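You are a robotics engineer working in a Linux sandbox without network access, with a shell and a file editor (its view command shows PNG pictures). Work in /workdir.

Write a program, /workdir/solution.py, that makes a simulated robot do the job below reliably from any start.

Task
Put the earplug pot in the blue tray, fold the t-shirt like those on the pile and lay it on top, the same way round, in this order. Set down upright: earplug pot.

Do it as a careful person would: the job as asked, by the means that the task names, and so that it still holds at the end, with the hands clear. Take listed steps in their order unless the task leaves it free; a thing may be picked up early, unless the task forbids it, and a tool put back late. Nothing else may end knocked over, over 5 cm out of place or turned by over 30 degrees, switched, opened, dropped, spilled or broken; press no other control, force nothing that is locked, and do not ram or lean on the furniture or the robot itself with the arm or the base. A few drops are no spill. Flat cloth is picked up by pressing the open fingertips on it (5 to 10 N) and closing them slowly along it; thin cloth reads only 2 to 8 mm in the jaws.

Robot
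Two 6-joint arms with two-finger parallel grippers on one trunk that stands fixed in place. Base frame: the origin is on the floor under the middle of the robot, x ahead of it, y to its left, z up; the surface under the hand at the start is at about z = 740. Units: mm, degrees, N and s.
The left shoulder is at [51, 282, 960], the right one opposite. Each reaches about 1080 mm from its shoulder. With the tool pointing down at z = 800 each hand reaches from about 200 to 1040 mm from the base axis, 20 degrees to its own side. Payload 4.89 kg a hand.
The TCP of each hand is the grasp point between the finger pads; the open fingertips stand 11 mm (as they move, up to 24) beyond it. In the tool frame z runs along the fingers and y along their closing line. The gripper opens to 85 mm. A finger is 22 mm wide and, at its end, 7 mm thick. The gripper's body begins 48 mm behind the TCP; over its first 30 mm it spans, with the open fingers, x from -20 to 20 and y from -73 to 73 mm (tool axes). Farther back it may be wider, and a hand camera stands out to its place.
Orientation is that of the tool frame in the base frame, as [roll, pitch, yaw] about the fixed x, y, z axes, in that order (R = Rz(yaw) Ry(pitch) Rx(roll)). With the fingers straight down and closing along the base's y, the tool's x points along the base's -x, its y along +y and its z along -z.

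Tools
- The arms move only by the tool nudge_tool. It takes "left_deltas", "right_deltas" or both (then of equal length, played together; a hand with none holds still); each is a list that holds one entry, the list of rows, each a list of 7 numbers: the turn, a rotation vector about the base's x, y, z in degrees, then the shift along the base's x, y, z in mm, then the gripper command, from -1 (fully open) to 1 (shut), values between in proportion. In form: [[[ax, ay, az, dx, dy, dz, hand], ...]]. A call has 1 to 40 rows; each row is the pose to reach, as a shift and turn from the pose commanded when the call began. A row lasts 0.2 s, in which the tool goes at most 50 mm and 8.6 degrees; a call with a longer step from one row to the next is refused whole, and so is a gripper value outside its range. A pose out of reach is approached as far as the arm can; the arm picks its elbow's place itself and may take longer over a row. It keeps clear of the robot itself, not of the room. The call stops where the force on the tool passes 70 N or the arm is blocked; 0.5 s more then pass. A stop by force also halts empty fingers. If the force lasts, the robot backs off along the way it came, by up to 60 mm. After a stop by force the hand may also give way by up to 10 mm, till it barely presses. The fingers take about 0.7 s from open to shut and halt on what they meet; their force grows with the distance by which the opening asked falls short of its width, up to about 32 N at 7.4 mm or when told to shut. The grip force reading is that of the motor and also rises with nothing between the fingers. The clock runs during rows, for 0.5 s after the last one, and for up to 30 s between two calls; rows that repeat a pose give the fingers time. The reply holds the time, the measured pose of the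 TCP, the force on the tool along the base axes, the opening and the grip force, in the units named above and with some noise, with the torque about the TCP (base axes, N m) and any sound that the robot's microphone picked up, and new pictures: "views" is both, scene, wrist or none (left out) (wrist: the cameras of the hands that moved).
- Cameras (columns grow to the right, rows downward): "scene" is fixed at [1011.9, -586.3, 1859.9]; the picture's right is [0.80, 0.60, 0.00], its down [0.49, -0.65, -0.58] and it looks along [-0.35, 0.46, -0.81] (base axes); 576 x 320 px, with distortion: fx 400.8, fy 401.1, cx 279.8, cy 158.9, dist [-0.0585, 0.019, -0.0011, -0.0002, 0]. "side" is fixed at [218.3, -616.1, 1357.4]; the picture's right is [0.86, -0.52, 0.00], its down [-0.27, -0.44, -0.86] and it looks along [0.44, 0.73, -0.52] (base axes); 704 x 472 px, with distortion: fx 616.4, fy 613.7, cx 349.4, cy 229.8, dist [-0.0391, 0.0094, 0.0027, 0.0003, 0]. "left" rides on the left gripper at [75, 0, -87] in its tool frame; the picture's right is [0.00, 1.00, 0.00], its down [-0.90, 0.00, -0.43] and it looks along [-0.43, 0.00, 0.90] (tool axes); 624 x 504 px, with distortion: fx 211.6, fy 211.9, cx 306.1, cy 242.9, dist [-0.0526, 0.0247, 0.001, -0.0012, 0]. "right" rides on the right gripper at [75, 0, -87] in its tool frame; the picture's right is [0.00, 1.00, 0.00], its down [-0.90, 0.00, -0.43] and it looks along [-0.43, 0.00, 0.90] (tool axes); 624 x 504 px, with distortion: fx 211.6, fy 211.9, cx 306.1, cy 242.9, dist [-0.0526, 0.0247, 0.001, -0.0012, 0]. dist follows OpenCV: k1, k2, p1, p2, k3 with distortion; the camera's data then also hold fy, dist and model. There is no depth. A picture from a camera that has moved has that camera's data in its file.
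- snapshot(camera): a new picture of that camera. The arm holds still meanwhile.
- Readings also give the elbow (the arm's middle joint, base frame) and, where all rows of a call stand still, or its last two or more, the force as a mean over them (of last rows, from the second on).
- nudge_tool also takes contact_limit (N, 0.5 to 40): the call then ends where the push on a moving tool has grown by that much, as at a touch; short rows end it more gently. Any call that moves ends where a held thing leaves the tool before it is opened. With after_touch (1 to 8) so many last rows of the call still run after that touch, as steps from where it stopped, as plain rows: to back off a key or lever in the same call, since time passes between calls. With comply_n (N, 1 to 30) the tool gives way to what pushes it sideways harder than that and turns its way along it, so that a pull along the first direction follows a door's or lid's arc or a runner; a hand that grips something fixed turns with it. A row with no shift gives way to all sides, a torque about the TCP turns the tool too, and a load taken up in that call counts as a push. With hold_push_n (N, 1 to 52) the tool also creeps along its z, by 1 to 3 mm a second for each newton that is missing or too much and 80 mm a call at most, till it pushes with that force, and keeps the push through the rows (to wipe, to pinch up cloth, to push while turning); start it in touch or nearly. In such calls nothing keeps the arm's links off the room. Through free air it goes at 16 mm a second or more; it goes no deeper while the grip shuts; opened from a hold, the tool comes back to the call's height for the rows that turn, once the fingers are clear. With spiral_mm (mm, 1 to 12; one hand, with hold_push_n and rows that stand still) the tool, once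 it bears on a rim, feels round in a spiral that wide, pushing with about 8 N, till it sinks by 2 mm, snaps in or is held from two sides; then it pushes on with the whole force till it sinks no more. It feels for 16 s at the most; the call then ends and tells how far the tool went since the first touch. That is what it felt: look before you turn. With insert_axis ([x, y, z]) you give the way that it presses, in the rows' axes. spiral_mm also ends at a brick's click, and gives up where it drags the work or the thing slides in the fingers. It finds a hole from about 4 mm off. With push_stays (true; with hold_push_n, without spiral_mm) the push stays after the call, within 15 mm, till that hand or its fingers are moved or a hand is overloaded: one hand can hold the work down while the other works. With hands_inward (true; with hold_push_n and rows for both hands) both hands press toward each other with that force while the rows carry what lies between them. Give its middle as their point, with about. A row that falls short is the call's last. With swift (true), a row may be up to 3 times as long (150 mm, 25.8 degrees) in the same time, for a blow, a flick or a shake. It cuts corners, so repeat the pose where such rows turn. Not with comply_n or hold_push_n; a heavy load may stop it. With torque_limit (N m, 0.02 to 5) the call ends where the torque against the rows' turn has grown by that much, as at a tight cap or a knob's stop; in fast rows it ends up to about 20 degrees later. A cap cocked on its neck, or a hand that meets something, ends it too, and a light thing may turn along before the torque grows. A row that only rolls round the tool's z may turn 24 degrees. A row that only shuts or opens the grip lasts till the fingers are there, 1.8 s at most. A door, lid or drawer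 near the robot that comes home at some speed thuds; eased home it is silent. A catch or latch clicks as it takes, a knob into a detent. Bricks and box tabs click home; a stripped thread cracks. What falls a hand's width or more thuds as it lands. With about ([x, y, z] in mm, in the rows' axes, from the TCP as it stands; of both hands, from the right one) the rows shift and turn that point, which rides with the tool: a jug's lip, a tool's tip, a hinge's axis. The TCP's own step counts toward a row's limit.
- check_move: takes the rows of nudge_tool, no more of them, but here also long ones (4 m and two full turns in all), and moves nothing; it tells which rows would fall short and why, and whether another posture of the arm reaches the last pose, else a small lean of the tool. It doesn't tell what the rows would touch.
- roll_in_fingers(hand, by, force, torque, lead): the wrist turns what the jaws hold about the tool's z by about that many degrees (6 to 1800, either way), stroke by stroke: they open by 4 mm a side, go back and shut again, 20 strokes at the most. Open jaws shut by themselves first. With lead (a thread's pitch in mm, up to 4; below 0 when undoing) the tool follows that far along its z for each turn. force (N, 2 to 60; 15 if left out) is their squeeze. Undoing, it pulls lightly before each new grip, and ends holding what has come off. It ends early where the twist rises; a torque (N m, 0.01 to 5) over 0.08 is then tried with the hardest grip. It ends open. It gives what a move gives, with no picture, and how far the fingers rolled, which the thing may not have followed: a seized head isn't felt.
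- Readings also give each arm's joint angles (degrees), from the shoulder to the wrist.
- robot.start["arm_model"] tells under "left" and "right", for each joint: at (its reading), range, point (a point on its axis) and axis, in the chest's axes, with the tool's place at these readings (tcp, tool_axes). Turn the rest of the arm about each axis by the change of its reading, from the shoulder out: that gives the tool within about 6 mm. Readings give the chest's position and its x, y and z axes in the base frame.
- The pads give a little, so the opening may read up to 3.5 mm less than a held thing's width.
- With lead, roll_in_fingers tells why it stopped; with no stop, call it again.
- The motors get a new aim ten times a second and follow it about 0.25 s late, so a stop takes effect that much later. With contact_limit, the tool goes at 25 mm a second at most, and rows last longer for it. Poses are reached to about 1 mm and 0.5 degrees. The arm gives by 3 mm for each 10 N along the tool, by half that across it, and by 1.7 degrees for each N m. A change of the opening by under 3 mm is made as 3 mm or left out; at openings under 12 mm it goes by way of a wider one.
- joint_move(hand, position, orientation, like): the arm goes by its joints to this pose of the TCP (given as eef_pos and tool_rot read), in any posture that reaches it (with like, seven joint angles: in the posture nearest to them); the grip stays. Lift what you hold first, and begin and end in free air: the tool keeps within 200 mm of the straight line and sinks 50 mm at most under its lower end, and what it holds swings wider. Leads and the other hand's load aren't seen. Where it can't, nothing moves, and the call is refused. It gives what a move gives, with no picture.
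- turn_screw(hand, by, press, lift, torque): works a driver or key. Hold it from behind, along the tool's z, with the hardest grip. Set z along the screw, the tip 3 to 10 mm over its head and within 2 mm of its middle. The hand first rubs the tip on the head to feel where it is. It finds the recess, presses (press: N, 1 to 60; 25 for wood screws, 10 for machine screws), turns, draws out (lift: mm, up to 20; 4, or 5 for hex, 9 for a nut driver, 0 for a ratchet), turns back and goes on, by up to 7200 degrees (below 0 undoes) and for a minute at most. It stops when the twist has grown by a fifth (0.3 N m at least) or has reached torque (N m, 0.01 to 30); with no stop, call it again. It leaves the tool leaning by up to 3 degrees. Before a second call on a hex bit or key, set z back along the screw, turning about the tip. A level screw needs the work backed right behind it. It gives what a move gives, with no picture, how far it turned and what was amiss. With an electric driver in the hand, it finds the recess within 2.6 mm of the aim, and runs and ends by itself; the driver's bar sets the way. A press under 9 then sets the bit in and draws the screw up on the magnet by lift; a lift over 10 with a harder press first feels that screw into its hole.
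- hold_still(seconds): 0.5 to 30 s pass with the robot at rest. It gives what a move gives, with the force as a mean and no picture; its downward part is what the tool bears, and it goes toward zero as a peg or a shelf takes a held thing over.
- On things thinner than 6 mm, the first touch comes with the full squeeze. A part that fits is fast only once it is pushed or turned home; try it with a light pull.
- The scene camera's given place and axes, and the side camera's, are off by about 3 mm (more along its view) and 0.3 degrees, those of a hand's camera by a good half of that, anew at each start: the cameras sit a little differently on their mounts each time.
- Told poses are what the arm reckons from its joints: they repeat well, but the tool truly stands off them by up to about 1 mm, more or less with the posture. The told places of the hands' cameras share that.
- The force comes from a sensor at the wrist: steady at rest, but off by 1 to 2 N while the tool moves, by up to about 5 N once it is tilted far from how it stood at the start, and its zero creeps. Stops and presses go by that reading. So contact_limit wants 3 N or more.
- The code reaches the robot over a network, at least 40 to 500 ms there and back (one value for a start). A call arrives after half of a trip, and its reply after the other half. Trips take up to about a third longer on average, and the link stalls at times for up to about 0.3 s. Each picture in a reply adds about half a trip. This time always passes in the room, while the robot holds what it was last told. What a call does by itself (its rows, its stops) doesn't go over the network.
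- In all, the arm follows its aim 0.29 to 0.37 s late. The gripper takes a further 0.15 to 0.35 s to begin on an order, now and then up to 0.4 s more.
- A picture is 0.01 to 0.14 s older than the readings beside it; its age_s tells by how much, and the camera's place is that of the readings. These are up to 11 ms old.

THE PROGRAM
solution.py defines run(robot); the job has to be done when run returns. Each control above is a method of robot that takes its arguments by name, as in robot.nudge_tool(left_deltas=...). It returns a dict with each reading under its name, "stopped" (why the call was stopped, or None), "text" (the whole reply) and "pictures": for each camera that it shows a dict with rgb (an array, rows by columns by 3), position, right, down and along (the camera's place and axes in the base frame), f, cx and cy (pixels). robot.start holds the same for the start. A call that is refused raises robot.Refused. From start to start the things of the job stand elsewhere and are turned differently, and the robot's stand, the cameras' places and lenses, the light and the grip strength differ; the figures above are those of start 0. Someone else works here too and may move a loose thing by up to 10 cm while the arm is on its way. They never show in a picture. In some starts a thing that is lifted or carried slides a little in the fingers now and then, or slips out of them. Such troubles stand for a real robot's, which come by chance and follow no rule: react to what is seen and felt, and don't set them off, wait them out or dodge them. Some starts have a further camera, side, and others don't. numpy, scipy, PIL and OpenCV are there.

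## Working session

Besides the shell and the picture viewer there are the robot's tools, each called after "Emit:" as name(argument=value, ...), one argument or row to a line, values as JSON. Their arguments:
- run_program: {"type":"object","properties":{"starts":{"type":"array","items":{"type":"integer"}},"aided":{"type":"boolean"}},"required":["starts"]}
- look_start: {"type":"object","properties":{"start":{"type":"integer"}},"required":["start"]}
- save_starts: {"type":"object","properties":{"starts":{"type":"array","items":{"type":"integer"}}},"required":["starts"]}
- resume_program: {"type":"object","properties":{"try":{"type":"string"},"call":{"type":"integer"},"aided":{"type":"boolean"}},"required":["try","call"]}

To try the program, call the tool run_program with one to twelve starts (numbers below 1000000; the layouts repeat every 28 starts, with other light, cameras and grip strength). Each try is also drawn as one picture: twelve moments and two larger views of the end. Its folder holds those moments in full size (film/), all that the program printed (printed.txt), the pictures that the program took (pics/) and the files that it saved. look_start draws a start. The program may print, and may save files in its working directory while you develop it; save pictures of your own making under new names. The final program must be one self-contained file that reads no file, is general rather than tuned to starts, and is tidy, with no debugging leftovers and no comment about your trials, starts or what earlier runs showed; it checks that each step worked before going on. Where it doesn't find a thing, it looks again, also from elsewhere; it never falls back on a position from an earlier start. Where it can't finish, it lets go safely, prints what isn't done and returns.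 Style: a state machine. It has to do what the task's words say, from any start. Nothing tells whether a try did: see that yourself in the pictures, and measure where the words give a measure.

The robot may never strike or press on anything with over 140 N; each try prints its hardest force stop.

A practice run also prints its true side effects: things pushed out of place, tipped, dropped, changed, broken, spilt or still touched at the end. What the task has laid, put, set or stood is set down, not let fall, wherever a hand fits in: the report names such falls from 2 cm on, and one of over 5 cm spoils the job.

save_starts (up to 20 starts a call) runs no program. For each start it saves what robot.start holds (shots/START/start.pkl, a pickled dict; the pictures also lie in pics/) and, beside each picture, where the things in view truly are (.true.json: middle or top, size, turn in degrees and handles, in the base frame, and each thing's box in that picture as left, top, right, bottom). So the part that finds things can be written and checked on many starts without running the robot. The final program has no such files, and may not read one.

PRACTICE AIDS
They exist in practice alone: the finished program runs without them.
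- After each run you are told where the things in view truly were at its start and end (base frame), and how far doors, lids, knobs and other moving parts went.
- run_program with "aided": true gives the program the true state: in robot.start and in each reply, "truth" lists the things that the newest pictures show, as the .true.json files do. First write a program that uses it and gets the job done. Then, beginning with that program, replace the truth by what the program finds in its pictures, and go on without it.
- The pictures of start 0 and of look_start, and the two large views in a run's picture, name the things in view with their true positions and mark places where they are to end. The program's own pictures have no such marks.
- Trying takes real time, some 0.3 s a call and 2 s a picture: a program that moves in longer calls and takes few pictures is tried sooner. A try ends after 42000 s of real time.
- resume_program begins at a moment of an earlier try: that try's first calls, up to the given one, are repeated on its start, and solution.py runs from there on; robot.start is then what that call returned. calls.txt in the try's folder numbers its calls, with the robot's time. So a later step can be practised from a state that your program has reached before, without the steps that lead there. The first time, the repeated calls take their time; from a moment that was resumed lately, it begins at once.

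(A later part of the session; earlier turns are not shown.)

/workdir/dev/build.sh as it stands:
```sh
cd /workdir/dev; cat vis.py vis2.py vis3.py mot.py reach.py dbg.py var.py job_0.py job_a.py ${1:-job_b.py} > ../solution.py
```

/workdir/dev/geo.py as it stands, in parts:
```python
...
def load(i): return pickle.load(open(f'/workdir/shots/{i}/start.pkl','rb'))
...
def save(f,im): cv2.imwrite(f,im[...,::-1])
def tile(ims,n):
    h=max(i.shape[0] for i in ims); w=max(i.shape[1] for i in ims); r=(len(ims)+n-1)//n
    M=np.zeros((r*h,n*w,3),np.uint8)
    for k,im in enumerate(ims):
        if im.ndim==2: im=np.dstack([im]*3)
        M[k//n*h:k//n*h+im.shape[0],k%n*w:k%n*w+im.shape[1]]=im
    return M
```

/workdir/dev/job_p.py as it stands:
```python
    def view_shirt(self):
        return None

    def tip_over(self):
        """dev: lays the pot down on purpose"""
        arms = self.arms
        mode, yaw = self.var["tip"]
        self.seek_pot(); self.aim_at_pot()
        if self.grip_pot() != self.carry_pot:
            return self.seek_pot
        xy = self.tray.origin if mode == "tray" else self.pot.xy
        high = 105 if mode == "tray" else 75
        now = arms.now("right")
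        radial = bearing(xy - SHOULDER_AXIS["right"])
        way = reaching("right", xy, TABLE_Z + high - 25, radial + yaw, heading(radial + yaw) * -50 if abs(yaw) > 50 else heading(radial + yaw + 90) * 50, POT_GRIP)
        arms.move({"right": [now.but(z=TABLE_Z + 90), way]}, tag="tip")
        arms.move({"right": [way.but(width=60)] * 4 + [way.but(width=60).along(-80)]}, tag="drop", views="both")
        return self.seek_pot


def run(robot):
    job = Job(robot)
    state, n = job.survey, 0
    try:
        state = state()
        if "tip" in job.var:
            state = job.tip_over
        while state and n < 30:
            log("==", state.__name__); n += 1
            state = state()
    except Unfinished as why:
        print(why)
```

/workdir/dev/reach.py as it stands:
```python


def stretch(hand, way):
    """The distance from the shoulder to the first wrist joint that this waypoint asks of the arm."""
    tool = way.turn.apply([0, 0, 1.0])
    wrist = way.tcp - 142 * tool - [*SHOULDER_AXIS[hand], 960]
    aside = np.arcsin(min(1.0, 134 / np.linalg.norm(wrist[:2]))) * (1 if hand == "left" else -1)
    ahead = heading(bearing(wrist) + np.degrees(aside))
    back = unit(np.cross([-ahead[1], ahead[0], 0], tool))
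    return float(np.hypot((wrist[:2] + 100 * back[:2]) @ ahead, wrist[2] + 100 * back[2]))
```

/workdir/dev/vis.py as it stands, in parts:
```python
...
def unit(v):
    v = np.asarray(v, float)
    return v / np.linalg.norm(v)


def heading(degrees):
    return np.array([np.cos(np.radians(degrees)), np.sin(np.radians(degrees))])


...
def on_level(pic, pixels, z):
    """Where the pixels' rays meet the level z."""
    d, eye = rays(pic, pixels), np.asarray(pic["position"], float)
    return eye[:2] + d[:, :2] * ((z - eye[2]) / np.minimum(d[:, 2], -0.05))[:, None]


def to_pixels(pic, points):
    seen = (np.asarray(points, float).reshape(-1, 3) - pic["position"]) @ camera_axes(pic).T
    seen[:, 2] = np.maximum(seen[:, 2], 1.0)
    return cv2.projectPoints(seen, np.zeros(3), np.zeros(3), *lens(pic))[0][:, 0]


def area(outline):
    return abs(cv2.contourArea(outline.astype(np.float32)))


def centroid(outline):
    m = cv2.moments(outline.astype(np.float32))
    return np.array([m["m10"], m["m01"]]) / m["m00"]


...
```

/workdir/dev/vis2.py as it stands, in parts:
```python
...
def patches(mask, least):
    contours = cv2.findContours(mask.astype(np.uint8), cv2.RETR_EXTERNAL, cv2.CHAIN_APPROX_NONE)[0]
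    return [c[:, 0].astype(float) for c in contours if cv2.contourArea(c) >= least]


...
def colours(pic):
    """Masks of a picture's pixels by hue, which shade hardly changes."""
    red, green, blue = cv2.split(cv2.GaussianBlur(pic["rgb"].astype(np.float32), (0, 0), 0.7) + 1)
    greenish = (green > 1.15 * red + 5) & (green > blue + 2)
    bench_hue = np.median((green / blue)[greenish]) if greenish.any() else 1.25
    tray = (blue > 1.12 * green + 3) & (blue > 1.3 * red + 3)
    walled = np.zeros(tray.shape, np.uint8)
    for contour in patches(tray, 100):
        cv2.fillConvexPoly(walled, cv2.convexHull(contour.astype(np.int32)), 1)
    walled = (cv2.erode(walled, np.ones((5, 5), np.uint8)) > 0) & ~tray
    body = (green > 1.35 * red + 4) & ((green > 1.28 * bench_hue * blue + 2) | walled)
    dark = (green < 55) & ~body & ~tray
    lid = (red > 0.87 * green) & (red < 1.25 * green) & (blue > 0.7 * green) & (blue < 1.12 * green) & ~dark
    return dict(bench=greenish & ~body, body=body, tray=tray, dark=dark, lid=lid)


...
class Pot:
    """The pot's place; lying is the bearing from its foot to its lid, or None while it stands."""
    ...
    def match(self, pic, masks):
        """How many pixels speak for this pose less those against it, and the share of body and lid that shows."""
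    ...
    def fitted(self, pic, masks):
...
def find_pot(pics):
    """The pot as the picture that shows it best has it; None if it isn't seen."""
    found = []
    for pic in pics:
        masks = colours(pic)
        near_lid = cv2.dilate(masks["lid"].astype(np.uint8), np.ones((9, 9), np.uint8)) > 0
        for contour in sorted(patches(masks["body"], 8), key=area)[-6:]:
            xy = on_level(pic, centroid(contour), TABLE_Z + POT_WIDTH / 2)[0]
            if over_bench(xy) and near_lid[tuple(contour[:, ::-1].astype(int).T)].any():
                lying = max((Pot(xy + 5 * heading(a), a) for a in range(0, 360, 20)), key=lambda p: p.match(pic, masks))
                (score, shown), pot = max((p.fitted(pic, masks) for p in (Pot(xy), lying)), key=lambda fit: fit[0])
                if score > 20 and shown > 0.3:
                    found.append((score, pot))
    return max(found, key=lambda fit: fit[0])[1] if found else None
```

```bash
cd /workdir/runs; grep -n "out of reach" 014_start29/log.txt | cut -c1-900 | sed -n 3,12p; cat ../dev/mont.py; cat 014_start29/calls.txt | head -50
```

```text
66:  t=65.1 (617) let go: r [534,202,763] d[24,-48,-31] s797 F[-0.7,3.0,2.4] w46.8 g0.1  right hand out of reach, approached as far as the arm can: row 6 (row 6: joint 3 at its end (1 is at the shoulder); short by 7.0 mm and 0.0 degrees)
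69:  t=69.0 (631) search: l [775,200,1079] d[0,0,0] s697 F[0.9,-0.7,-0.8] w85.2 g0.0 | r [641,23,946] d[-134,223,-133] s697 F[-0.6,3.1,0.8] w66.8 g0.1  right hand out of reach, approached as far as the arm can: row 10 (row 10: the arm would meet the other arm; short by 32.0 mm and 7.0 degrees)
70:  t=70.7 (638) search: l [784,213,1080] d[-91,-137,1] s762 F[-0.7,-1.0,-0.3] w85.2 g0.1 | r [641,23,946] d[-234,373,-133] s762 F[-1.2,3.1,1.0] w85.2 g0.1  right hand out of reach, approached as far as the arm can: row 2 (row 2: the arm would meet the other arm; short by 43.0 mm and 6.0 degrees)
76:  t=78.8 (664) search: l [575,301,1078] d[-200,101,0] s697 F[0.5,-0.2,-0.1] w85.2 g0.0 | r [535,198,828] d[-240,398,-251] s697 F[-0.2,0.7,0.3] w66.5 g0.1  right hand out of reach, approached as far as the arm can: row 1 (row 1: the arm would meet the other arm; short by 13.0 mm and 0.0 degrees)
77:  t=80.7 (671) search: l [575,301,1078] d[-300,-49,0] s762 F[0.6,0.1,0.0] w85.2 g0.1 | r [535,198,827] d[-340,548,-252] s762 F[-0.2,0.6,-0.1] w85.2 g0.0  right hand out of reach, approached as far as the arm can: row 1 (row 1: the arm would meet the other arm; short by 12.0 mm and 0.0 degrees)
78:  t=82.0 (676) search: l [575,301,1078] d[0,1,0] s501 F[0.5,-0.2,-0.3] w85.2 g0.0 | r [535,198,827] d[-40,498,-252] s501 F[0.0,0.6,0.1] w85.2 g0.1  right hand out of reach, approached as far as the arm can: row 1 (row 1: the arm would meet the other arm; short by 13.0 mm and 0.0 degrees)
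79:  t=83.4 (682) search: l [575,301,1078] d[-150,-249,0] s632 F[0.6,-0.5,-0.3] w85.2 g0.1 | r [535,198,827] d[-190,748,-252] s632 F[-0.2,0.7,0.0] w85.2 g0.0  right hand out of reach, approached as far as the arm can: row 1 (row 1: the arm would meet the other arm; short by 13.0 mm and 0.0 degrees)
import pickle,sys,numpy as np,cv2
def load(i): return pickle.load(open(f'/workdir/shots/{i}/start.pkl','rb'))
if __name__=='__main__':
    cam=sys.argv[1]; ids=[int(a) for a in sys.argv[3:]]
    ims=[]
    for i in ids:
        p=load(i)['pictures']
        im=p[cam]['rgb'].copy() if cam in p else np.zeros((320,576,3),np.uint8)
        cv2.putText(im,str(i),(5,20),0,0.7,(255,255,0),2); ims.append(im)
    h=max(i.shape[0] for i in ims); w=max(i.shape[1] for i in ims)
    n=3; r=(len(ims)+n-1)//n
    M=np.zeros((r*h,n*w,3),np.uint8)
    for k,im in enumerate(ims): M[k//n*h:k//n*h+im.shape[0],k%n*w:k%n*w+im.shape[1]]=im
    cv2.imwrite(sys.argv[2],M[...,::-1])
1 2.0 s nudge_tool
2 4.1 s nudge_tool
3 7.5 s nudge_tool
4 8.6 s nudge_tool
5 11.3 s nudge_tool
6 14.8 s nudge_tool
7 16.9 s nudge_tool
8 17.8 s nudge_tool
9 20.1 s nudge_tool
10 21.8 s nudge_tool
11 22.8 s nudge_tool
12 25.8 s nudge_tool
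13 28.3 s nudge_tool
14 32.4 s nudge_tool
15 33.3 s nudge_tool
16 36.1 s nudge_tool
17 39.4 s nudge_tool
18 43.6 s nudge_tool
19 48.0 s nudge_tool
20 49.3 s nudge_tool
21 52.3 s nudge_tool
22 54.9 s nudge_tool
23 58.4 s nudge_tool
24 59.3 s nudge_tool
25 62.4 s nudge_tool
26 65.1 s nudge_tool
27 69.0 s nudge_tool
28 70.7 s nudge_tool
29 73.8 s nudge_tool
30 77.6 s nudge_tool
31 78.8 s nudge_tool
32 80.7 s nudge_tool
33 82.0 s nudge_tool
34 83.4 s nudge_tool
```

```bash
cd /workdir/runs; for k in 32 34 37; do echo == $k; cut -c1-150 014_start$k/log.txt | sed -n '/right_pot/,$p' | head -60; done
```

```text
== 32
== right_pot
  t=34.5 (185) right: r [555,203,821] d[0,0,0] s685 F[-0.6,0.1,-0.2] w31.6 g18.8 
      true earplug pot (557, 198, 829, 89)
== set_pot
  t=35.7 (194) aim: r [555,203,788] d[0,0,0] s684 F[-0.7,0.5,0.1] w31.6 g17.7 
      true earplug pot (557, 198, 796, 89)
  t=38.5 (279) set: r [555,203,750] d[0,0,13] s687 F[-2.1,0.3,2.0] w31.6 g18.6 stopped in row 11 (right hand): the force on the tool changed by as muc
      true earplug pot (557, 198, 758, 89)
== leave_pot
  t=41.6 (314) let go: r [555,203,825] d[0,0,0] s685 F[-0.7,0.9,0.0] w46.4 g0.1 
== seek_pot
found [552.5, 198.9] 300 [819.6, -244.1]
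== aim_at_pot
  t=43.9 (326) over pot: r [568,172,812] d[0,0,0] s645 F[1.9,0.7,0.6] w56.4 g0.1 
pot [552.5, 203.6] 300 lean 0
  t=45.4 (335) aim: r [562,186,795] d[-1,0,0] s651 F[2.3,1.0,0.0] w56.4 g0.1 
== seek_pot
  t=50.1 (356) search: l [775,200,1079] d[0,0,0] s697 F[-0.4,0.2,0.3] w85.2 g0.1 | r [776,-200,1079] d[1,0,0] s697 F[-0.9,0.8,-0.9] w83.6 g0.1 
found [556.3, 199.0] 298 [821.2, -238.8]
== aim_at_pot
  t=54.9 (377) over pot: r [570,172,812] d[0,0,0] s644 F[2.3,0.6,-0.7] w55.6 g0.0 
== seek_pot
  t=59.6 (396) search: l [775,200,1079] d[0,0,0] s697 F[0.0,0.1,0.2] w85.2 g0.1 | r [776,-201,1079] d[1,-1,0] s697 F[-0.3,0.5,-0.7] w83.6 g0.0 
found [556.5, 198.9] 296 [819.3, -244.4]
== aim_at_pot
  t=64.2 (416) over pot: r [569,172,813] d[-1,1,1] s640 F[1.9,0.5,0.3] w58.0 g0.1 
== seek_pot
  t=68.7 (437) search: l [775,200,1079] d[0,0,0] s697 F[-0.3,0.7,0.0] w85.2 g0.2 | r [775,-201,1078] d[0,-1,-1] s697 F[-0.8,0.4,0.1] w83.2 g0.1 
found [556.5, 198.9] 296 [819.2, -244.7]
== aim_at_pot
  t=73.8 (459) over pot: r [570,172,813] d[0,0,1] s640 F[2.7,0.9,-0.7] w55.2 g0.0 
== seek_pot
  t=78.3 (480) search: l [775,200,1079] d[0,0,0] s697 F[-0.3,0.1,0.7] w85.2 g0.1 | r [775,-200,1078] d[0,0,-1] s697 F[-1.1,1.1,-0.6] w83.2 g0.1 
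found [556.4, 198.8] 296 [819.3, -244.1]
== aim_at_pot
  t=83.4 (498) over pot: r [570,172,813] d[0,0,1] s640 F[1.8,0.4,-0.2] w55.2 g0.0 
== seek_pot
  t=87.9 (515) search: l [774,200,1079] d[-1,0,0] s697 F[0.0,0.3,-0.2] w85.2 g0.1 | r [775,-201,1079] d[0,-1,0] s697 F[-0.9,-0.1,0.0] w85.2 g0.2 
found [556.4, 198.9] 298 [819.3, -244.4]
== aim_at_pot
  t=93.2 (536) over pot: r [571,173,812] d[0,1,0] s644 F[3.0,0.0,-0.5] w55.2 g0.1 
== seek_pot
  t=97.8 (553) search: l [775,199,1079] d[0,-1,0] s697 F[0.1,-0.1,0.2] w85.2 g0.0 | r [775,-200,1079] d[0,0,0] s697 F[-0.8,0.2,0.1] w85.2 g0.1 
found [556.3, 198.5] 298 [819.3, -242.1]
== aim_at_pot
  t=103.1 (568) over pot: r [570,171,812] d[0,0,0] s644 F[2.8,0.5,0.0] w55.2 g0.1 
== seek_pot
  t=107.8 (583) search: l [775,200,1079] d[0,0,0] s697 F[-0.2,0.3,0.3] w85.2 g0.0 | r [775,-200,1079] d[0,0,0] s697 F[-1.0,0.7,-0.5] w83.6 g0.0 
found [556.3, 198.7] 298 [819.4, -244.6]
== aim_at_pot
  t=112.5 (596) over pot: r [571,172,813] d[0,1,1] s644 F[2.4,0.5,-1.1] w58.0 g0.0 
== seek_pot
  t=117.2 (610) search: l [775,200,1078] d[0,0,-1] s697 F[-0.4,0.0,0.3] w85.2 g0.1 | r [775,-200,1079] d[0,0,0] s697 F[-0.3,0.5,-0.7] w84.8 g0.1 
found [556.4, 198.9] 296 [819.3, -244.6]
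== aim_at_pot
  t=121.7 (623) over pot: r [570,172,812] d[0,1,0] s640 F[1.5,0.5,-0.9] w56.0 g0.1 
== seek_pot
  t=126.3 (637) search: l [775,200,1079] d[0,0,0] s697 F[0.1,0.1,0.0] w85.2 g0.1 | r [774,-201,1079] d[-1,-1,0] s697 F[-0.9,-0.1,-1.1] w85.2 g0.2 
found [556.5, 198.7] 298 [819.3, -244.4]
== aim_at_pot
== 34
== right_pot
  t=33.8 (218) right: r [646,77,797] d[0,0,1] s656 F[-0.2,-0.2,0.2] w31.5 g17.7 
      true earplug pot (646, 76, 805, 89)
== set_pot
  t=34.8 (224) aim: r [646,77,788] d[0,0,0] s656 F[-0.4,0.5,1.1] w31.5 g17.5 
      true earplug pot (646, 76, 797, 89)
  t=37.6 (318) set: r [646,77,749] d[0,0,12] s659 F[-1.0,0.5,2.0] w31.5 g17.7 stopped in row 11 (right hand): the force on the tool changed by as much
      true earplug pot (646, 76, 758, 88)
== leave_pot
  t=41.0 (364) let go: r [646,76,823] d[0,-1,0] s658 F[-1.2,1.0,-0.2] w46.4 g0.1 
== seek_pot
found [650.1, 78.8] 268 [778.8, -338.5]
== aim_at_pot
  t=43.9 (378) over pot: r [649,50,813] d[0,1,0] s592 F[0.1,1.3,-0.5] w56.8 g0.0 
pot [649.2, 83.2] 272 lean 0
  t=45.2 (384) aim: r [650,62,795] d[0,0,0] s606 F[-0.3,1.0,0.4] w56.8 g0.2 
pot [646.6, 83.0] 278 lean 0
== grip_pot
  t=48.3 (408) round pot: r [646,87,751] d[0,0,0] s628 F[0.0,1.0,-0.6] w56.8 g0.0 
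  t=50.1 (441) grip: r [646,87,751] d[0,0,0] s628 F[0.1,1.0,-0.3] w31.5 g18.0 
      true earplug pot (648, 75, 759, 89)
== right_pot
  t=53.6 (478) right: r [648,69,812] d[0,0,1] s742 F[-1.2,-0.8,1.1] w31.5 g18.0 
      true earplug pot (646, 77, 825, 2)
== set_pot
  t=54.6 (485) aim: r [648,69,804] d[0,0,0] s743 F[-0.9,-0.9,1.6] w31.5 g17.8 
      true earplug pot (647, 77, 816, 2)
  t=57.8 (545) set: r [648,69,755] d[0,-1,3] s745 F[-1.7,-1.0,4.1] w31.5 g17.5 stopped in row 11 (right hand): the force on the tool changed by as muc
      true earplug pot (646, 76, 768, 1)
== leave_pot
  t=60.5 (601) let go: r [639,99,774] d[8,-33,-19] s785 F[-0.8,-0.7,1.5] w46.0 g0.0  right hand out of reach, approached as far as the arm can: row 8 
      true earplug pot (645, 75, 770, 0)
== seek_pot
  t=63.1 (610) search: l [741,198,1121] d[-34,-2,42] s697 F[0.1,0.3,-0.3] w85.1 g0.1 | r [685,-2,920] d[-90,198,-159] s697 F[-0.8,-0.2,1.0] w61.9 g0.2
  t=64.9 (618) search: l [754,213,1117] d[-121,-137,38] s762 F[0.6,0.3,0.4] w85.1 g0.0 | r [685,-3,921] d[-190,347,-158] s762 F[-0.5,-1.2,1.1] w84.7 g
  t=66.2 (624) search: l [752,214,1116] d[177,-86,38] s501 F[0.4,-0.3,-0.4] w85.1 g0.0 | r [682,-11,925] d[107,289,-154] s501 F[-1.3,-1.1,1.2] w84.7 g
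  t=67.5 (629) search: l [752,222,1115] d[27,-328,36] s632 F[0.0,-0.5,-0.4] w85.1 g0.0 | r [682,-20,927] d[-43,530,-152] s632 F[-0.6,-0.9,1.3] w84.7 g
== 37
== right_pot
  t=42.5 (223) right: r [520,196,795] d[0,0,-1] s657 F[-0.1,-0.2,-0.1] w31.1 g21.4 
      true earplug pot (520, 196, 803, 88)
== set_pot
  t=43.6 (233) aim: r [520,196,789] d[0,0,1] s657 F[0.0,0.1,-0.1] w31.1 g20.5 
      true earplug pot (521, 195, 796, 88)
  t=46.6 (309) set: r [520,196,750] d[0,0,13] s660 F[-0.2,-0.1,1.6] w31.1 g20.5 stopped in row 11 (right hand): the force on the tool changed by as mu
      true earplug pot (520, 196, 758, 89)
== leave_pot
  t=50.2 (369) let go: r [520,196,824] d[0,-1,-1] s659 F[0.0,0.0,-0.6] w46.4 g0.2 
== seek_pot
  t=54.5 (387) search: l [775,200,1079] d[0,0,0] s697 F[-0.2,-0.1,0.2] w85.1 g0.0 | r [775,-200,1079] d[0,0,0] s697 F[0.1,0.1,0.4] w85.1 g0.2 
found [524.8, 201.3] 288 [770.8, -196.4]
== aim_at_pot
  t=59.3 (407) over pot: r [535,173,812] d[1,1,0] s606 F[-0.6,-0.3,-0.1] w56.3 g0.1 
== seek_pot
  t=64.0 (427) search: l [775,200,1079] d[0,0,0] s697 F[1.2,-0.4,-0.2] w85.1 g0.1 | r [775,-201,1080] d[0,-1,1] s697 F[-0.2,0.0,0.2] w83.2 g0.1 
  t=66.7 (439) search: l [876,350,1078] d[1,0,-1] s762 F[0.8,-0.3,0.3] w85.1 g0.1 | r [875,-350,1078] d[0,0,-1] s762 F[-0.1,0.0,0.1] w83.2 g0.0 
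  t=70.3 (453) search: l [574,300,1080] d[-1,0,1] s501 F[0.1,-0.7,0.2] w85.1 g0.1 | r [576,-299,1079] d[1,1,0] s501 F[0.4,-0.1,0.0] w83.2 g0.2 
found [521.1, 192.8] 296 [771.2, -196.3]
== aim_at_pot
  t=76.0 (471) over pot: r [535,165,813] d[0,0,1] s610 F[-0.6,0.1,-0.5] w55.3 g0.0 
== seek_pot
  t=81.0 (487) search: l [775,200,1079] d[0,0,0] s697 F[0.7,-0.1,-0.1] w85.1 g0.0 | r [775,-200,1078] d[0,0,-1] s697 F[-0.1,0.5,0.2] w83.2 g0.0 
  t=83.8 (496) search: l [875,350,1080] d[0,0,1] s762 F[-0.7,-0.8,-0.1] w85.1 g0.0 | r [875,-351,1079] d[0,-1,0] s762 F[-0.3,0.2,-0.2] w83.2 g0.1 
  t=87.3 (508) search: l [575,300,1079] d[0,0,0] s501 F[0.2,-0.4,-0.1] w85.1 g0.1 | r [575,-300,1079] d[0,0,0] s501 F[0.3,-0.1,0.0] w83.2 g0.1 
found [519.9, 193.4] 298 [770.7, -195.9]
== aim_at_pot
  t=93.1 (524) over pot: r [534,167,813] d[0,1,1] s614 F[-0.2,0.0,-0.1] w55.3 g0.0 
pot [519.9, 201.4] 280 lean 0
  t=95.2 (531) aim: r [523,181,796] d[0,-1,1] s598 F[-0.5,-0.1,-0.5] w55.3 g0.1 
pot [521.0, 205.3] 296 lean 0
== grip_pot
  t=98.6 (544) round pot: r [519,210,751] d[0,0,-1] s637 F[0.4,-0.3,-0.3] w55.3 g0.1 
  t=100.7 (565) grip: r [520,209,752] d[1,-1,1] s637 F[-0.3,0.1,-0.1] w32.0 g20.9 
      true earplug pot (525, 197, 760, 89)
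== right_pot
  t=104.4 (579) right: r [524,189,811] d[0,0,-1] s743 F[0.6,-0.7,0.6] w31.7 g19.9 
      true earplug pot (521, 196, 823, 5)
== set_pot
  t=105.8 (584) aim: r [523,189,803] d[-1,0,0] s743 F[0.9,-0.6,0.7] w31.7 g20.0 
      true earplug pot (520, 196, 816, 5)
  t=109.1 (617) set: r [524,190,756] d[0,1,3] s746 F[-0.2,-0.4,3.0] w31.7 g19.8 stopped in row 11 (right hand): the force on the tool changed by as mu
      true earplug pot (520, 196, 768, 5)
== leave_pot
  t=112.5 (644) let go: r [508,216,774] d[15,-31,-19] s786 F[0.8,-0.7,1.2] w46.4 g0.0  right hand out of reach, approached as far as the arm can: row 
      true earplug pot (521, 194, 769, 1)
== seek_pot
  t=115.2 (655) search: l [612,281,1079] d[-163,81,0] s697 F[-0.1,0.0,-0.3] w85.1 g0.0 | r [540,166,869] d[-235,366,-210] s697 F[0.0,-0.6,0.7] w53.6 g
  t=120.9 (670) search: l [876,350,1079] d[1,0,0] s762 F[0.6,-0.7,0.5] w85.1 g0.1 | r [874,-350,1079] d[0,0,0] s762 F[0.2,-0.1,-0.2] w85.1 g0.1 
  t=124.5 (680) search: l [575,300,1078] d[0,0,0] s501 F[0.1,-0.7,0.3] w85.1 g0.0 | r [575,-300,1078] d[0,0,-1] s501 F[0.1,0.2,0.3] w85.1 g0.0 
  t=127.8 (691) search: l [725,550,1079] d[0,0,0] s632 F[0.1,-1.2,0.5] w85.1 g0.1 | r [725,-551,1079] d[0,-1,0] s632 F[0.0,0.4,-0.3] w85.1 g0.1 
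```

```bash
cd /workdir/dev; cat geo.py; cat > t_pf.py <<'E'
import sys,glob,json,os,numpy as np,cv2,fake
m=fake.load()
def loadpic(path):
    d=json.load(open(path[:-4]+'.json')); d['rgb']=cv2.imread(path)[...,::-1].copy()
    for k in ('position','right','down','along'): d[k]=np.array(d[k],float)
    return d
if __name__=='__main__':
    run=sys.argv[1]
    for f in sorted(glob.glob(f'/workdir/runs/{run}/pics/*.png')):
        if int(os.path.basename(f)[:3])<int(sys.argv[2]): continue
        p=m.find_pot([loadpic(f)])
        print(os.path.basename(f), p and (np.round(p.xy).tolist(),p.lying))
E
python3 t_pf.py 014_start37 18 | head -70
```

```text
import pickle,sys,numpy as np,cv2,json
def load(i): return pickle.load(open(f'/workdir/shots/{i}/start.pkl','rb'))
def loadpic(path):
    p=json.load(open(path.replace('.png','.json')))
    p={k:(np.array(v) if isinstance(v,list) else v) for k,v in p.items()}
    p['rgb']=cv2.imread(path)[...,::-1].copy(); return p
def project(p,P):
    P=np.asarray(P,float); d=P-p['position']
    z=d@p['along']; z=np.where(z<1,np.nan,z)
    x=d@p['right']/z; y=d@p['down']/z
    k=p.get('dist',np.zeros(5)); r2=x*x+y*y
    s=1+k[0]*r2+k[1]*r2*r2+k[4]*r2**3
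    xd=x*s+2*k[2]*x*y+k[3]*(r2+2*x*x); yd=y*s+k[2]*(r2+2*y*y)+2*k[3]*x*y
    return np.stack([p['f']*xd+p['cx'],p.get('fy',p['f'])*yd+p['cy']],-1)
def ortho(p,z,x0,x1,y0,y1,res=1.0,interp=cv2.INTER_CUBIC):
    # rows: x from x1 (top) to x0 ; cols: y from y1 (left) to y0
    xs=np.arange(x1,x0,-res); ys=np.arange(y1,y0,-res)
    X,Y=np.meshgrid(xs,ys,indexing='ij')
    uv=np.nan_to_num(project(p,np.stack([X,Y,np.full_like(X,z)],-1)),nan=-10).astype(np.float32)
    return cv2.remap(p['rgb'],uv[...,0],uv[...,1],interp)
def grid(im,x1,y1,res,step=50):
    im=im.copy(); h,w=im.shape[:2]
    for x in range(int(x1//step*step),int(x1-h*res),-step):
        r=int(round((x1-x)/res)); ov=im.copy(); cv2.line(ov,(0,r),(w,r),(255,255,255),1); im=cv2.addWeighted(ov,.25,im,.75,0); cv2.putText(im,str(x),(0,r-2),0,.35,(255,255,0),1)
    for y in range(int(y1//step*step),int(y1-w*res),-step):
        c=int(round((y1-y)/res)); ov=im.copy(); cv2.line(ov,(c,0),(c,h),(255,255,255),1); im=cv2.addWeighted(ov,.25,im,.75,0); cv2.putText(im,str(y),(c+1,10),0,.35,(255,255,0),1)
    return im
def save(f,im): cv2.imwrite(f,im[...,::-1])
def tile(ims,n):
    h=max(i.shape[0] for i in ims); w=max(i.shape[1] for i in ims); r=(len(ims)+n-1)//n
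    M=np.zeros((r*h,n*w,3),np.uint8)
    for k,im in enumerate(ims):
        if im.ndim==2: im=np.dstack([im]*3)
        M[k//n*h:k//n*h+im.shape[0],k%n*w:k%n*w+im.shape[1]]=im
    return M
021_right.png None
021_scene.png None
022_left.png None
022_right.png None
022_scene.png ([525.0, 201.0], 288)
023_right.png None
023_scene.png None
024_left.png None
024_right.png None
024_scene.png None
025_left.png None
025_right.png None
025_scene.png None
026_left.png ([521.0, 193.0], 296)
026_right.png None
026_scene.png ([527.0, 201.0], 284)
027_right.png None
027_scene.png None
028_left.png None
028_right.png None
028_scene.png None
029_left.png None
029_right.png None
029_scene.png None
030_left.png ([520.0, 193.0], 298)
030_right.png None
030_scene.png ([527.0, 201.0], 284)
031_right.png None
031_scene.png ([520.0, 201.0], 280)
032_right.png ([521.0, 205.0], 296)
040_right.png None
040_scene.png None
041_left.png None
041_right.png None
041_scene.png None
042_left.png None
042_right.png None
042_scene.png None
043_left.png None
043_right.png None
043_scene.png None
044_left.png None
044_right.png None
044_scene.png None
```

```bash
cd /workdir/dev; cat > t_pv.py <<'E'
import sys,numpy as np,cv2,fake,geo
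m=fake.load()
ims=[]
for a in sys.argv[1:]:
    run,name,x,y=a.split(':')
    p=geo.loadpic(f'/workdir/runs/{run}/pics/{name}.png')
    c=m.to_pixels(p,[float(x),float(y),765])[0].astype(int)
    d=np.linalg.norm(p['position']-[float(x),float(y),765]); r=int(max(20,60*p['f']/d))
    mk=m.colours(p); v=np.zeros_like(p['rgb'])
    for k,col in dict(bench=(0,80,0),body=(0,255,0),tray=(0,0,255),dark=(60,60,60),lid=(255,255,255)).items(): v[mk[k]]=col
    for im in (p['rgb'],v):
        im=cv2.copyMakeBorder(im,200,200,200,200,0)
        ims.append(cv2.resize(im[c[1]-r+200:c[1]+r+200,c[0]-r+200:c[0]+r+200],(260,260),interpolation=cv2.INTER_NEAREST))
geo.save('o.png',geo.tile(ims,6))
E
python3 t_pv.py 014_start37:021_right:520:196 014_start37:023_right:520:196 014_start37:024_left:520:196 014_start37:031_right:520:196 014_start37:040_right:521:194 014_start37:041_left:521:194 014_start37:043_left:521:194 014_start37:043_scene:521:194 014_start29:035_right:535:198
```

```text
(no output)
```

View /workdir/dev/o.png

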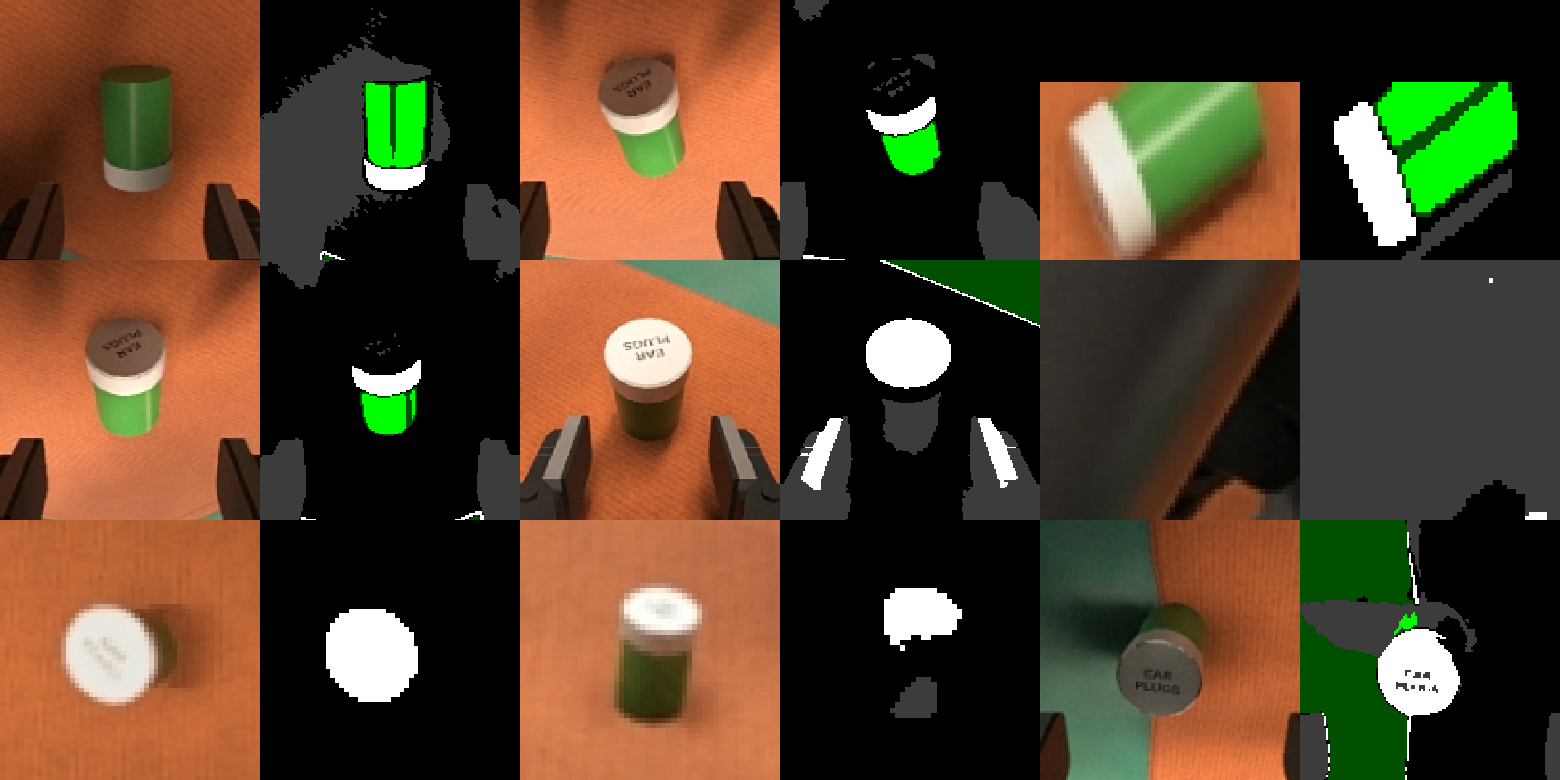

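```bash
cd /workdir/dev; cat > t_px.py <<'E'
import geo,fake,numpy as np,cv2
m=fake.load()
def show(run,name,pts):
    p=geo.loadpic(f'/workdir/runs/{run}/pics/{name}.png'); rgb=cv2.GaussianBlur(p['rgb'].astype(np.float32),(0,0),.7)+1
    for lab,P in pts.items():
        c=m.to_pixels(p,P)[0].round().astype(int); r,g,b=rgb[c[1],c[0]]
        print(run,name,lab,np.round([r,g,b]),'r/g %.2f b/g %.2f'%(r/g,b/g))
for run,name,x,y in (('014_start37','040_right',521,194),('014_start37','043_scene',521,194),('014_start37','042_scene',521,194),('014_start29','035_right',535,198),('014_start29','034_scene',535,198),('014_start34','029_scene',645,75),('014_start34','029_right',645,75)):
    try:
        p=geo.loadpic(f'/workdir/runs/{run}/pics/{name}.png'); d=m.unit(p['position'][:2]-[x,y])*16
        show(run,name,dict(low=[x+d[0],y+d[1],750],mid=[x+d[0],y+d[1],765],hi=[x+d[0],y+d[1],778],rim=[x+d[0],y+d[1],789],top=[x,y+10,794],cloth=[x+d[0]*2,y+d[1]*2,742]))
    except Exception as e: print(e)
show('014_start37','023_right',dict(face=[529,172,759]))
show('014_start37','021_right',dict(face=[511,220,765],rim=[527,177,775]))
E
python3 t_px.py; cat t_pot.py; ls ../runs/014_start34/pics | tail -20 | tr '\n' ' '
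```

```text
014_start37 040_right low [40. 25.  5.] r/g 1.59 b/g 0.19
014_start37 040_right mid [50. 34.  9.] r/g 1.46 b/g 0.26
014_start37 040_right hi [49. 34.  8.] r/g 1.46 b/g 0.22
014_start37 040_right rim [110.  66.  46.] r/g 1.68 b/g 0.69
014_start37 040_right top [256. 242. 223.] r/g 1.06 b/g 0.92
014_start37 040_right cloth [177.  87.  46.] r/g 2.03 b/g 0.53
014_start37 043_scene low [49. 47. 15.] r/g 1.03 b/g 0.32
014_start37 043_scene mid [55. 55. 17.] r/g 0.99 b/g 0.31
014_start37 043_scene hi [111.  84.  52.] r/g 1.32 b/g 0.63
014_start37 043_scene rim [194. 177. 164.] r/g 1.10 b/g 0.93
014_start37 043_scene top [252. 238. 227.] r/g 1.06 b/g 0.95
014_start37 043_scene cloth [205. 118.  75.] r/g 1.73 b/g 0.63
014_start37 042_scene low [52. 49. 15.] r/g 1.05 b/g 0.30
014_start37 042_scene mid [64. 63. 23.] r/g 1.01 b/g 0.36
014_start37 042_scene hi [120.  88.  56.] r/g 1.36 b/g 0.63
014_start37 042_scene rim [204. 183. 172.] r/g 1.11 b/g 0.94
014_start37 042_scene top [254. 243. 234.] r/g 1.04 b/g 0.96
014_start37 042_scene cloth [220. 130.  82.] r/g 1.69 b/g 0.63
014_start29 035_right low [51. 44. 15.] r/g 1.14 b/g 0.35
014_start29 035_right mid [52. 50. 16.] r/g 1.05 b/g 0.33
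014_start29 035_right hi [73. 65. 38.] r/g 1.12 b/g 0.58
014_start29 035_right rim [112.  93.  78.] r/g 1.21 b/g 0.85
014_start29 035_right top [78. 72. 62.] r/g 1.08 b/g 0.86
014_start29 035_right cloth [137.  69.  37.] r/g 2.00 b/g 0.53
014_start29 034_scene low [39. 54. 22.] r/g 0.72 b/g 0.41
014_start29 034_scene mid [88. 82. 54.] r/g 1.07 b/g 0.65
014_start29 034_scene hi [210. 196. 177.] r/g 1.07 b/g 0.90
014_start29 034_scene rim [252. 240. 228.] r/g 1.05 b/g 0.95
014_start29 034_scene top [213. 135.  97.] r/g 1.57 b/g 0.71
014_start29 034_scene cloth [ 86. 114.  89.] r/g 0.75 b/g 0.78
[Errno 2] No such file or directory: '/workdir/runs/014_start34/pics/029_scene.json'
[Errno 2] No such file or directory: '/workdir/runs/014_start34/pics/029_right.json'
014_start37 023_right face [99. 64. 48.] r/g 1.55 b/g 0.75
014_start37 021_right face [59. 51. 15.] r/g 1.16 b/g 0.31
014_start37 021_right rim [141. 127. 112.] r/g 1.11 b/g 0.88
import glob,json,time,sys
from geo import *
exec(open('vis.py').read()+open('vis2.py').read())
for i in range(14):
    T={}
    for f in glob.glob(f'/workdir/shots/{i}/pics/*.true.json'):
        for t in json.load(open(f))['things']: T[t['name']]=t
    pics=load(i)['pictures']; t0=time.process_time(); out=[]
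    for c,p in pics.items():
        q=find_pot([p]); out.append(f"{c}:"+('-' if q is None else f"{np.round(q.xy-T['earplug pot']['centre'][:2]).astype(int)}{'' if q.lying is None else 'L'}"))
    t1=time.process_time(); tr=find_tray(list(pics.values()))
    print(i,*out,'tray',tr and np.round(tr.origin-T['tray']['top'][:2]),round(t1-t0,2),round(time.process_time()-t1,2))
for s,xy in {13:(882,-260),0:(800,-77),8:(739,54),10:(686,-187),1:(820,-6),4:(803,-99)}.items():
    q=find_pot([loadpic(f'/workdir/runs/006_start{s}/pics/002_right.png')]); print(s,q and (np.round(q.xy-xy,1),q.lying))
for s,n,xy in ((1,'014',(702,-204)),(4,'010',(819,-235)),(1,'016',(702,-204)),(4,'012',(819,-235))):
    q=find_pot([loadpic(f'/workdir/runs/006_start{s}/pics/{n}_right.png')]); print(s,n,q and (np.round(q.xy-xy,1),q.lying))
for s,n,xy in ((1,'008',(698,-205)),(1,'009',(698,-205)),(1,'010',(698,-205)),(1,'011',(698,-205)),(4,'007',(819,-235))):
    P=[loadpic(f'/workdir/runs/006_start{s}/pics/{n}_{c}.png') for c in ('right','scene')]
    print(s,n,[t and np.round(t.origin-xy) for t in (fit_tray(P[:1],xy),fit_tray(P,xy))])
031_scene.json 031_scene.png 032_left.json 032_left.png 032_right.json 032_right.png 032_scene.json 032_scene.png 033_left.json 033_left.png 033_right.json 033_right.png 033_scene.json 033_scene.png 034_left.json 034_left.png 034_right.json 034_right.png 034_scene.json 034_scene.png 
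```

```bash
cd /workdir/dev; cat > t_pd.py <<'E'
import sys,numpy as np,cv2,fake,geo
m=fake.load()
p=geo.loadpic('/workdir/runs/014_start37/pics/021_right.png'); mk=m.colours(p)
near=cv2.dilate(mk["lid"].astype(np.uint8), np.ones((9, 9), np.uint8)) > 0
for c in sorted(m.patches(mk['body'],8),key=m.area)[-6:]:
    xy=m.on_level(p,m.centroid(c),756.5)[0]
    print(xy,m.area(c),near[tuple(c[:, ::-1].astype(int).T)].any())
print(m.Pot((520,196),296).match(p,mk), m.Pot((520,196),296).fitted(p,mk)[0])
E
python3 t_pd.py
```

```text
[520.47595544 197.41486579] 1050.0 True
(922.0, np.float64(0.5703703703703704)) (1032.0, np.float64(0.5662888122227698))
```

```bash
cd /workdir/dev; cat >> t_pd.py <<'E'
xy=np.array([520.5,197.4])
for a in range(0,360,20): print(a,m.Pot(xy+5*m.heading(a),a).match(p,mk))
print(m.Pot(xy).fitted(p,mk)[0])
E
python3 t_pd.py
```

```text
[520.47595544 197.41486579] 1050.0 True
(922.0, np.float64(0.5703703703703704)) (1032.0, np.float64(0.5662888122227698))
0 (201.0, np.float64(0.0076726342710997444))
20 (261.0, np.float64(0.0))
40 (265.0, np.float64(0.0))
60 (184.0, np.float64(0.0))
80 (14.0, np.float64(0.0))
100 (22.0, np.float64(0.0))
120 (49.0, np.float64(0.0))
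140 (264.0, np.float64(0.0))
160 (421.0, np.float64(0.0))
180 (549.0, np.float64(0.0))
200 (638.0, np.float64(0.0))
220 (642.0, np.float64(0.0))
240 (562.0, np.float64(0.026041666666666668))
260 (543.0, np.float64(0.17008797653958943))
280 (608.0, np.float64(0.36227544910179643))
300 (572.0, np.float64(0.48024316109422494))
320 (460.0, np.float64(0.31137724550898205))
340 (302.0, np.float64(0.13055555555555556))
(62.0, np.float64(0.0764872521246459))
```

```bash
cd /workdir/dev; python3 - <<'E'
s=open('vis2.py').read()
s=s.replace("""    body = (green > 1.35 * red + 4) & ((green > 1.28 * bench_hue * blue + 2) | walled)
""","""    body = (green > 1.35 * red + 4) & ((green > 1.28 * bench_hue * blue + 2) | walled)
    body |= (green > 1.85 * bench_hue * blue + 2) & (red < 1.6 * green) & (green < 110)
""")
s=s.replace("key=lambda p: p.match(pic, masks))\n","key=lambda p: p.match(pic, masks)[::-1])\n")
open('vis2.py','w').write(s)
E
sh build.sh job_p.py; cat > t_pall.py <<'E'
# pot finder on all pictures of run 014 + saved starts, against the truth
import glob,json,os,re,sys,numpy as np,fake,geo,collections
from multiprocessing import Pool
m=fake.load()
def one(f):
    T=[t for t in json.load(open(f.replace('.png','.true.json')))['things'] if t['name']=='earplug pot'] if os.path.exists(f.replace('.png','.true.json')) else None
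    p=m.find_pot([geo.loadpic(f)])
    return f,T,p and (p.xy,p.lying)
if __name__=='__main__':
    fs=sorted(glob.glob('/workdir/shots/*/pics/*.png'))
    fs=[f for f in fs if os.path.exists(f.replace('.png','.true.json'))]
    R=Pool(4).map(one,fs); true={}
    for f,T,p in R:
        if T: true[f.split('/')[3]]=T[0]['centre'][:2]
    c=collections.Counter(); anyf=collections.Counter()
    for f,T,p in R:
        k=f.split('/')[3]; cam=f.split('_')[-1][:-4]
        if p is None: c[cam,'miss' if T else 'none']+=1
        else:
            e=np.linalg.norm(p[0]-true[k]); ok=e<15 and p[1] is None; c[cam,'ok' if ok else 'BAD']+=1; anyf[k]+=ok
            if not ok: print(f,np.round(p[0]-true[k]),p[1])
    print(sorted(c.items())); print('never',[k for k in true if not anyf[k]])
E
nproc; python3 t_pall.py; for r in 37 29 34 32; do python3 t_pf.py 014_start$r 18 | tr '\n' ';' | sed 's/.png//g;s/\.0//g'; echo; done
```

```text
2
/workdir/shots/34/pics/000_scene.png [  7. -19.] None
/workdir/shots/38/pics/000_scene.png [ -3. -21.] None
/workdir/shots/39/pics/000_scene.png [-9. 12.] None
[(('left', 'miss'), 8), (('left', 'ok'), 46), (('right', 'miss'), 6), (('right', 'ok'), 48), (('scene', 'BAD'), 3), (('scene', 'miss'), 1), (('scene', 'ok'), 50), (('side', 'ok'), 54)]
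never []
021_right ([520, 197], 300);021_scene ([527, 202], 280);022_left None;022_right None;022_scene ([527, 201], 282);023_right None;023_scene ([520, 202], 272);024_left None;024_right None;024_scene ([524, 201], 288);025_left None;025_right None;025_scene ([525, 200], 288);026_left ([521, 193], 296);026_right ([518, 200], 304);026_scene ([526, 199], 288);027_right None;027_scene ([521, 201], 280);028_left None;028_right None;028_scene ([525, 200], 282);029_left None;029_right None;029_scene ([523, 200], 288);030_left ([521, 194], 296);030_right ([516, 201], 304);030_scene ([526, 201], 288);031_right None;031_scene ([519, 202], 274);032_right ([520, 205], 300);040_right None;040_scene ([518, 194], None);041_left None;041_right None;041_scene ([523, 193], None);042_left None;042_right None;042_scene ([518, 194], None);043_left None;043_right ([519, 198], None);043_scene ([522, 193], None);044_left None;044_right None;044_scene ([522, 192], None);
020_right ([536, 202], 292);020_scene ([541, 200], 290);021_left ([538, 199], 288);021_right None;021_scene ([545, 202], 280);022_right ([532, 209], 302);022_scene None;023_right ([532, 212], 280);031_right ([535, 190], None);031_scene ([537, 191], None);032_left None;032_right None;032_scene None;033_left None;033_right None;033_scene None;034_left ([536, 187], None);034_right ([536, 197], None);034_scene None;035_right ([534, 193], None);035_scene None;036_left None;036_right ([534, 193], None);036_scene None;037_left None;037_right ([534, 193], None);037_scene None;038_left None;038_right ([534, 193], None);038_scene None;039_left None;039_right ([534, 193], None);039_scene None;
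020_right ([649, 80], 272);020_scene ([651, 51], 260);021_right ([642, 83], 290);021_scene ([652, 49], 276);022_right ([645, 88], 284);030_right None;030_scene None;031_left None;031_right None;031_scene ([651, 52], None);032_left None;032_right None;032_scene ([649, 49], None);033_left None;033_right None;033_scene ([651, 54], None);034_left None;034_right None;034_scene ([651, 53], None);
019_right ([554, 200], 300);019_scene ([560, 198], 284);020_right ([554, 204], 296);020_scene ([558, 195], 296);021_right None;022_left ([558, 200], 294);022_right None;022_scene ([557, 193], 308);023_right None;023_scene ([555, 191], 302);024_left ([557, 199], 296);024_right None;024_scene None;025_right None;025_scene ([555, 192], 296);026_left ([557, 199], 296);026_right None;026_scene ([557, 194], 300);027_right None;027_scene ([557, 194], 300);028_left ([557, 199], 296);028_right None;028_scene None;029_right None;029_scene None;030_left ([557, 199], 296);030_right None;030_scene ([556, 193], 304);031_right None;031_scene ([556, 193], 300);032_left ([557, 199], 292);032_right ([554, 200], 284);032_scene None;033_right None;033_scene ([557, 191], 302);034_left ([557, 199], 296);034_right None;034_scene ([556, 192], 302);035_right None;035_scene ([556, 194], 292);036_left ([557, 199], 296);036_right None;036_scene ([557, 193], 302);037_right None;037_scene ([557, 193], 296);038_left ([557, 199], 296);038_right None;038_scene ([556, 193], 296);039_right None;039_scene ([557, 195], 288);040_left ([558, 200], 292);040_right None;040_scene None;041_right None;041_scene ([557, 194], 302);042_left ([558, 199], 294);042_right None;042_scene None;
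```

```bash
cd /workdir/dev; python3 - <<'E'
s=open('vis2.py').read()
old="""    lid = (red > 0.87 * green) & (red < 1.25 * green) & (blue > 0.7 * green) & (blue < 1.12 * green) & ~dark
"""
new="""    warmest = np.where(green < 115, 1.7, 1.25)
    lid = (red > 0.87 * green) & (red < warmest * green) & (blue > 0.68 * green) & (blue < 1.12 * green) & ~dark
"""
assert old in s
s=s.replace(old,new)
open('vis2.py','w').write(s)
E
sh build.sh job_p.py; python3 t_pall.py; for r in 37 32 31; do python3 t_pf.py 014_start$r 18 | grep right | tr '\n' ';' | sed 's/.png//g;s/\.0//g'; echo; done;  python3 t_pv.py 014_start37:021_right:520:196 014_start37:023_right:520:196  014_start37:031_right:520:196 014_start37:040_right:521:194  014_start37:043_scene:521:194 014_start29:035_right:535:198 014_start32:021_right:557:198 014_start32:023_right:557:198 014_start34:030_right:646:76
```

```text
/workdir/shots/34/pics/000_scene.png [  7. -19.] None
/workdir/shots/38/pics/000_scene.png [ -3. -21.] None
/workdir/shots/39/pics/000_scene.png [-9. 12.] None
[(('left', 'miss'), 8), (('left', 'ok'), 46), (('right', 'miss'), 6), (('right', 'ok'), 48), (('scene', 'BAD'), 3), (('scene', 'miss'), 1), (('scene', 'ok'), 50), (('side', 'ok'), 54)]
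never []
021_right ([520, 196], 300);022_right None;023_right ([518, 204], 304);024_right None;025_right None;026_right ([517, 199], 304);027_right ([521, 202], 296);028_right None;029_right None;030_right ([517, 199], 300);031_right ([521, 201], 296);032_right ([521, 205], 296);040_right ([524, 193], None);041_right None;042_right None;043_right ([520, 196], None);044_right None;
019_right ([557, 199], 294);020_right ([552, 205], 304);021_right ([556, 205], 290);022_right None;023_right ([556, 200], 300);024_right None;025_right ([551, 206], 304);026_right None;027_right ([553, 205], 304);028_right None;029_right ([553, 205], 304);030_right None;031_right ([551, 206], 304);032_right ([554, 200], 284);033_right ([557, 203], 288);034_right None;035_right ([553, 205], 304);036_right None;037_right ([553, 206], 304);038_right None;039_right ([551, 210], 286);040_right ([553, 196], 282);041_right ([552, 206], 304);042_right None;
019_right ([575, 150], 242);020_right ([576, 151], 240);021_right ([575, 151], 242);029_right ([576, 152], 292);030_right ([574, 158], 280);031_right ([570, 160], 304);032_right ([577, 152], 288);033_right ([572, 160], 284);034_right ([575, 150], 296);035_right ([573, 159], 284);036_right ([575, 151], 292);037_right ([573, 159], 284);038_right ([574, 149], 296);039_right ([572, 159], 286);040_right ([574, 149], 296);041_right ([571, 157], 304);042_right ([574, 149], 300);043_right ([572, 159], 286);044_right ([577, 153], 288);045_right ([573, 159], 284);046_right ([574, 149], 300);
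```

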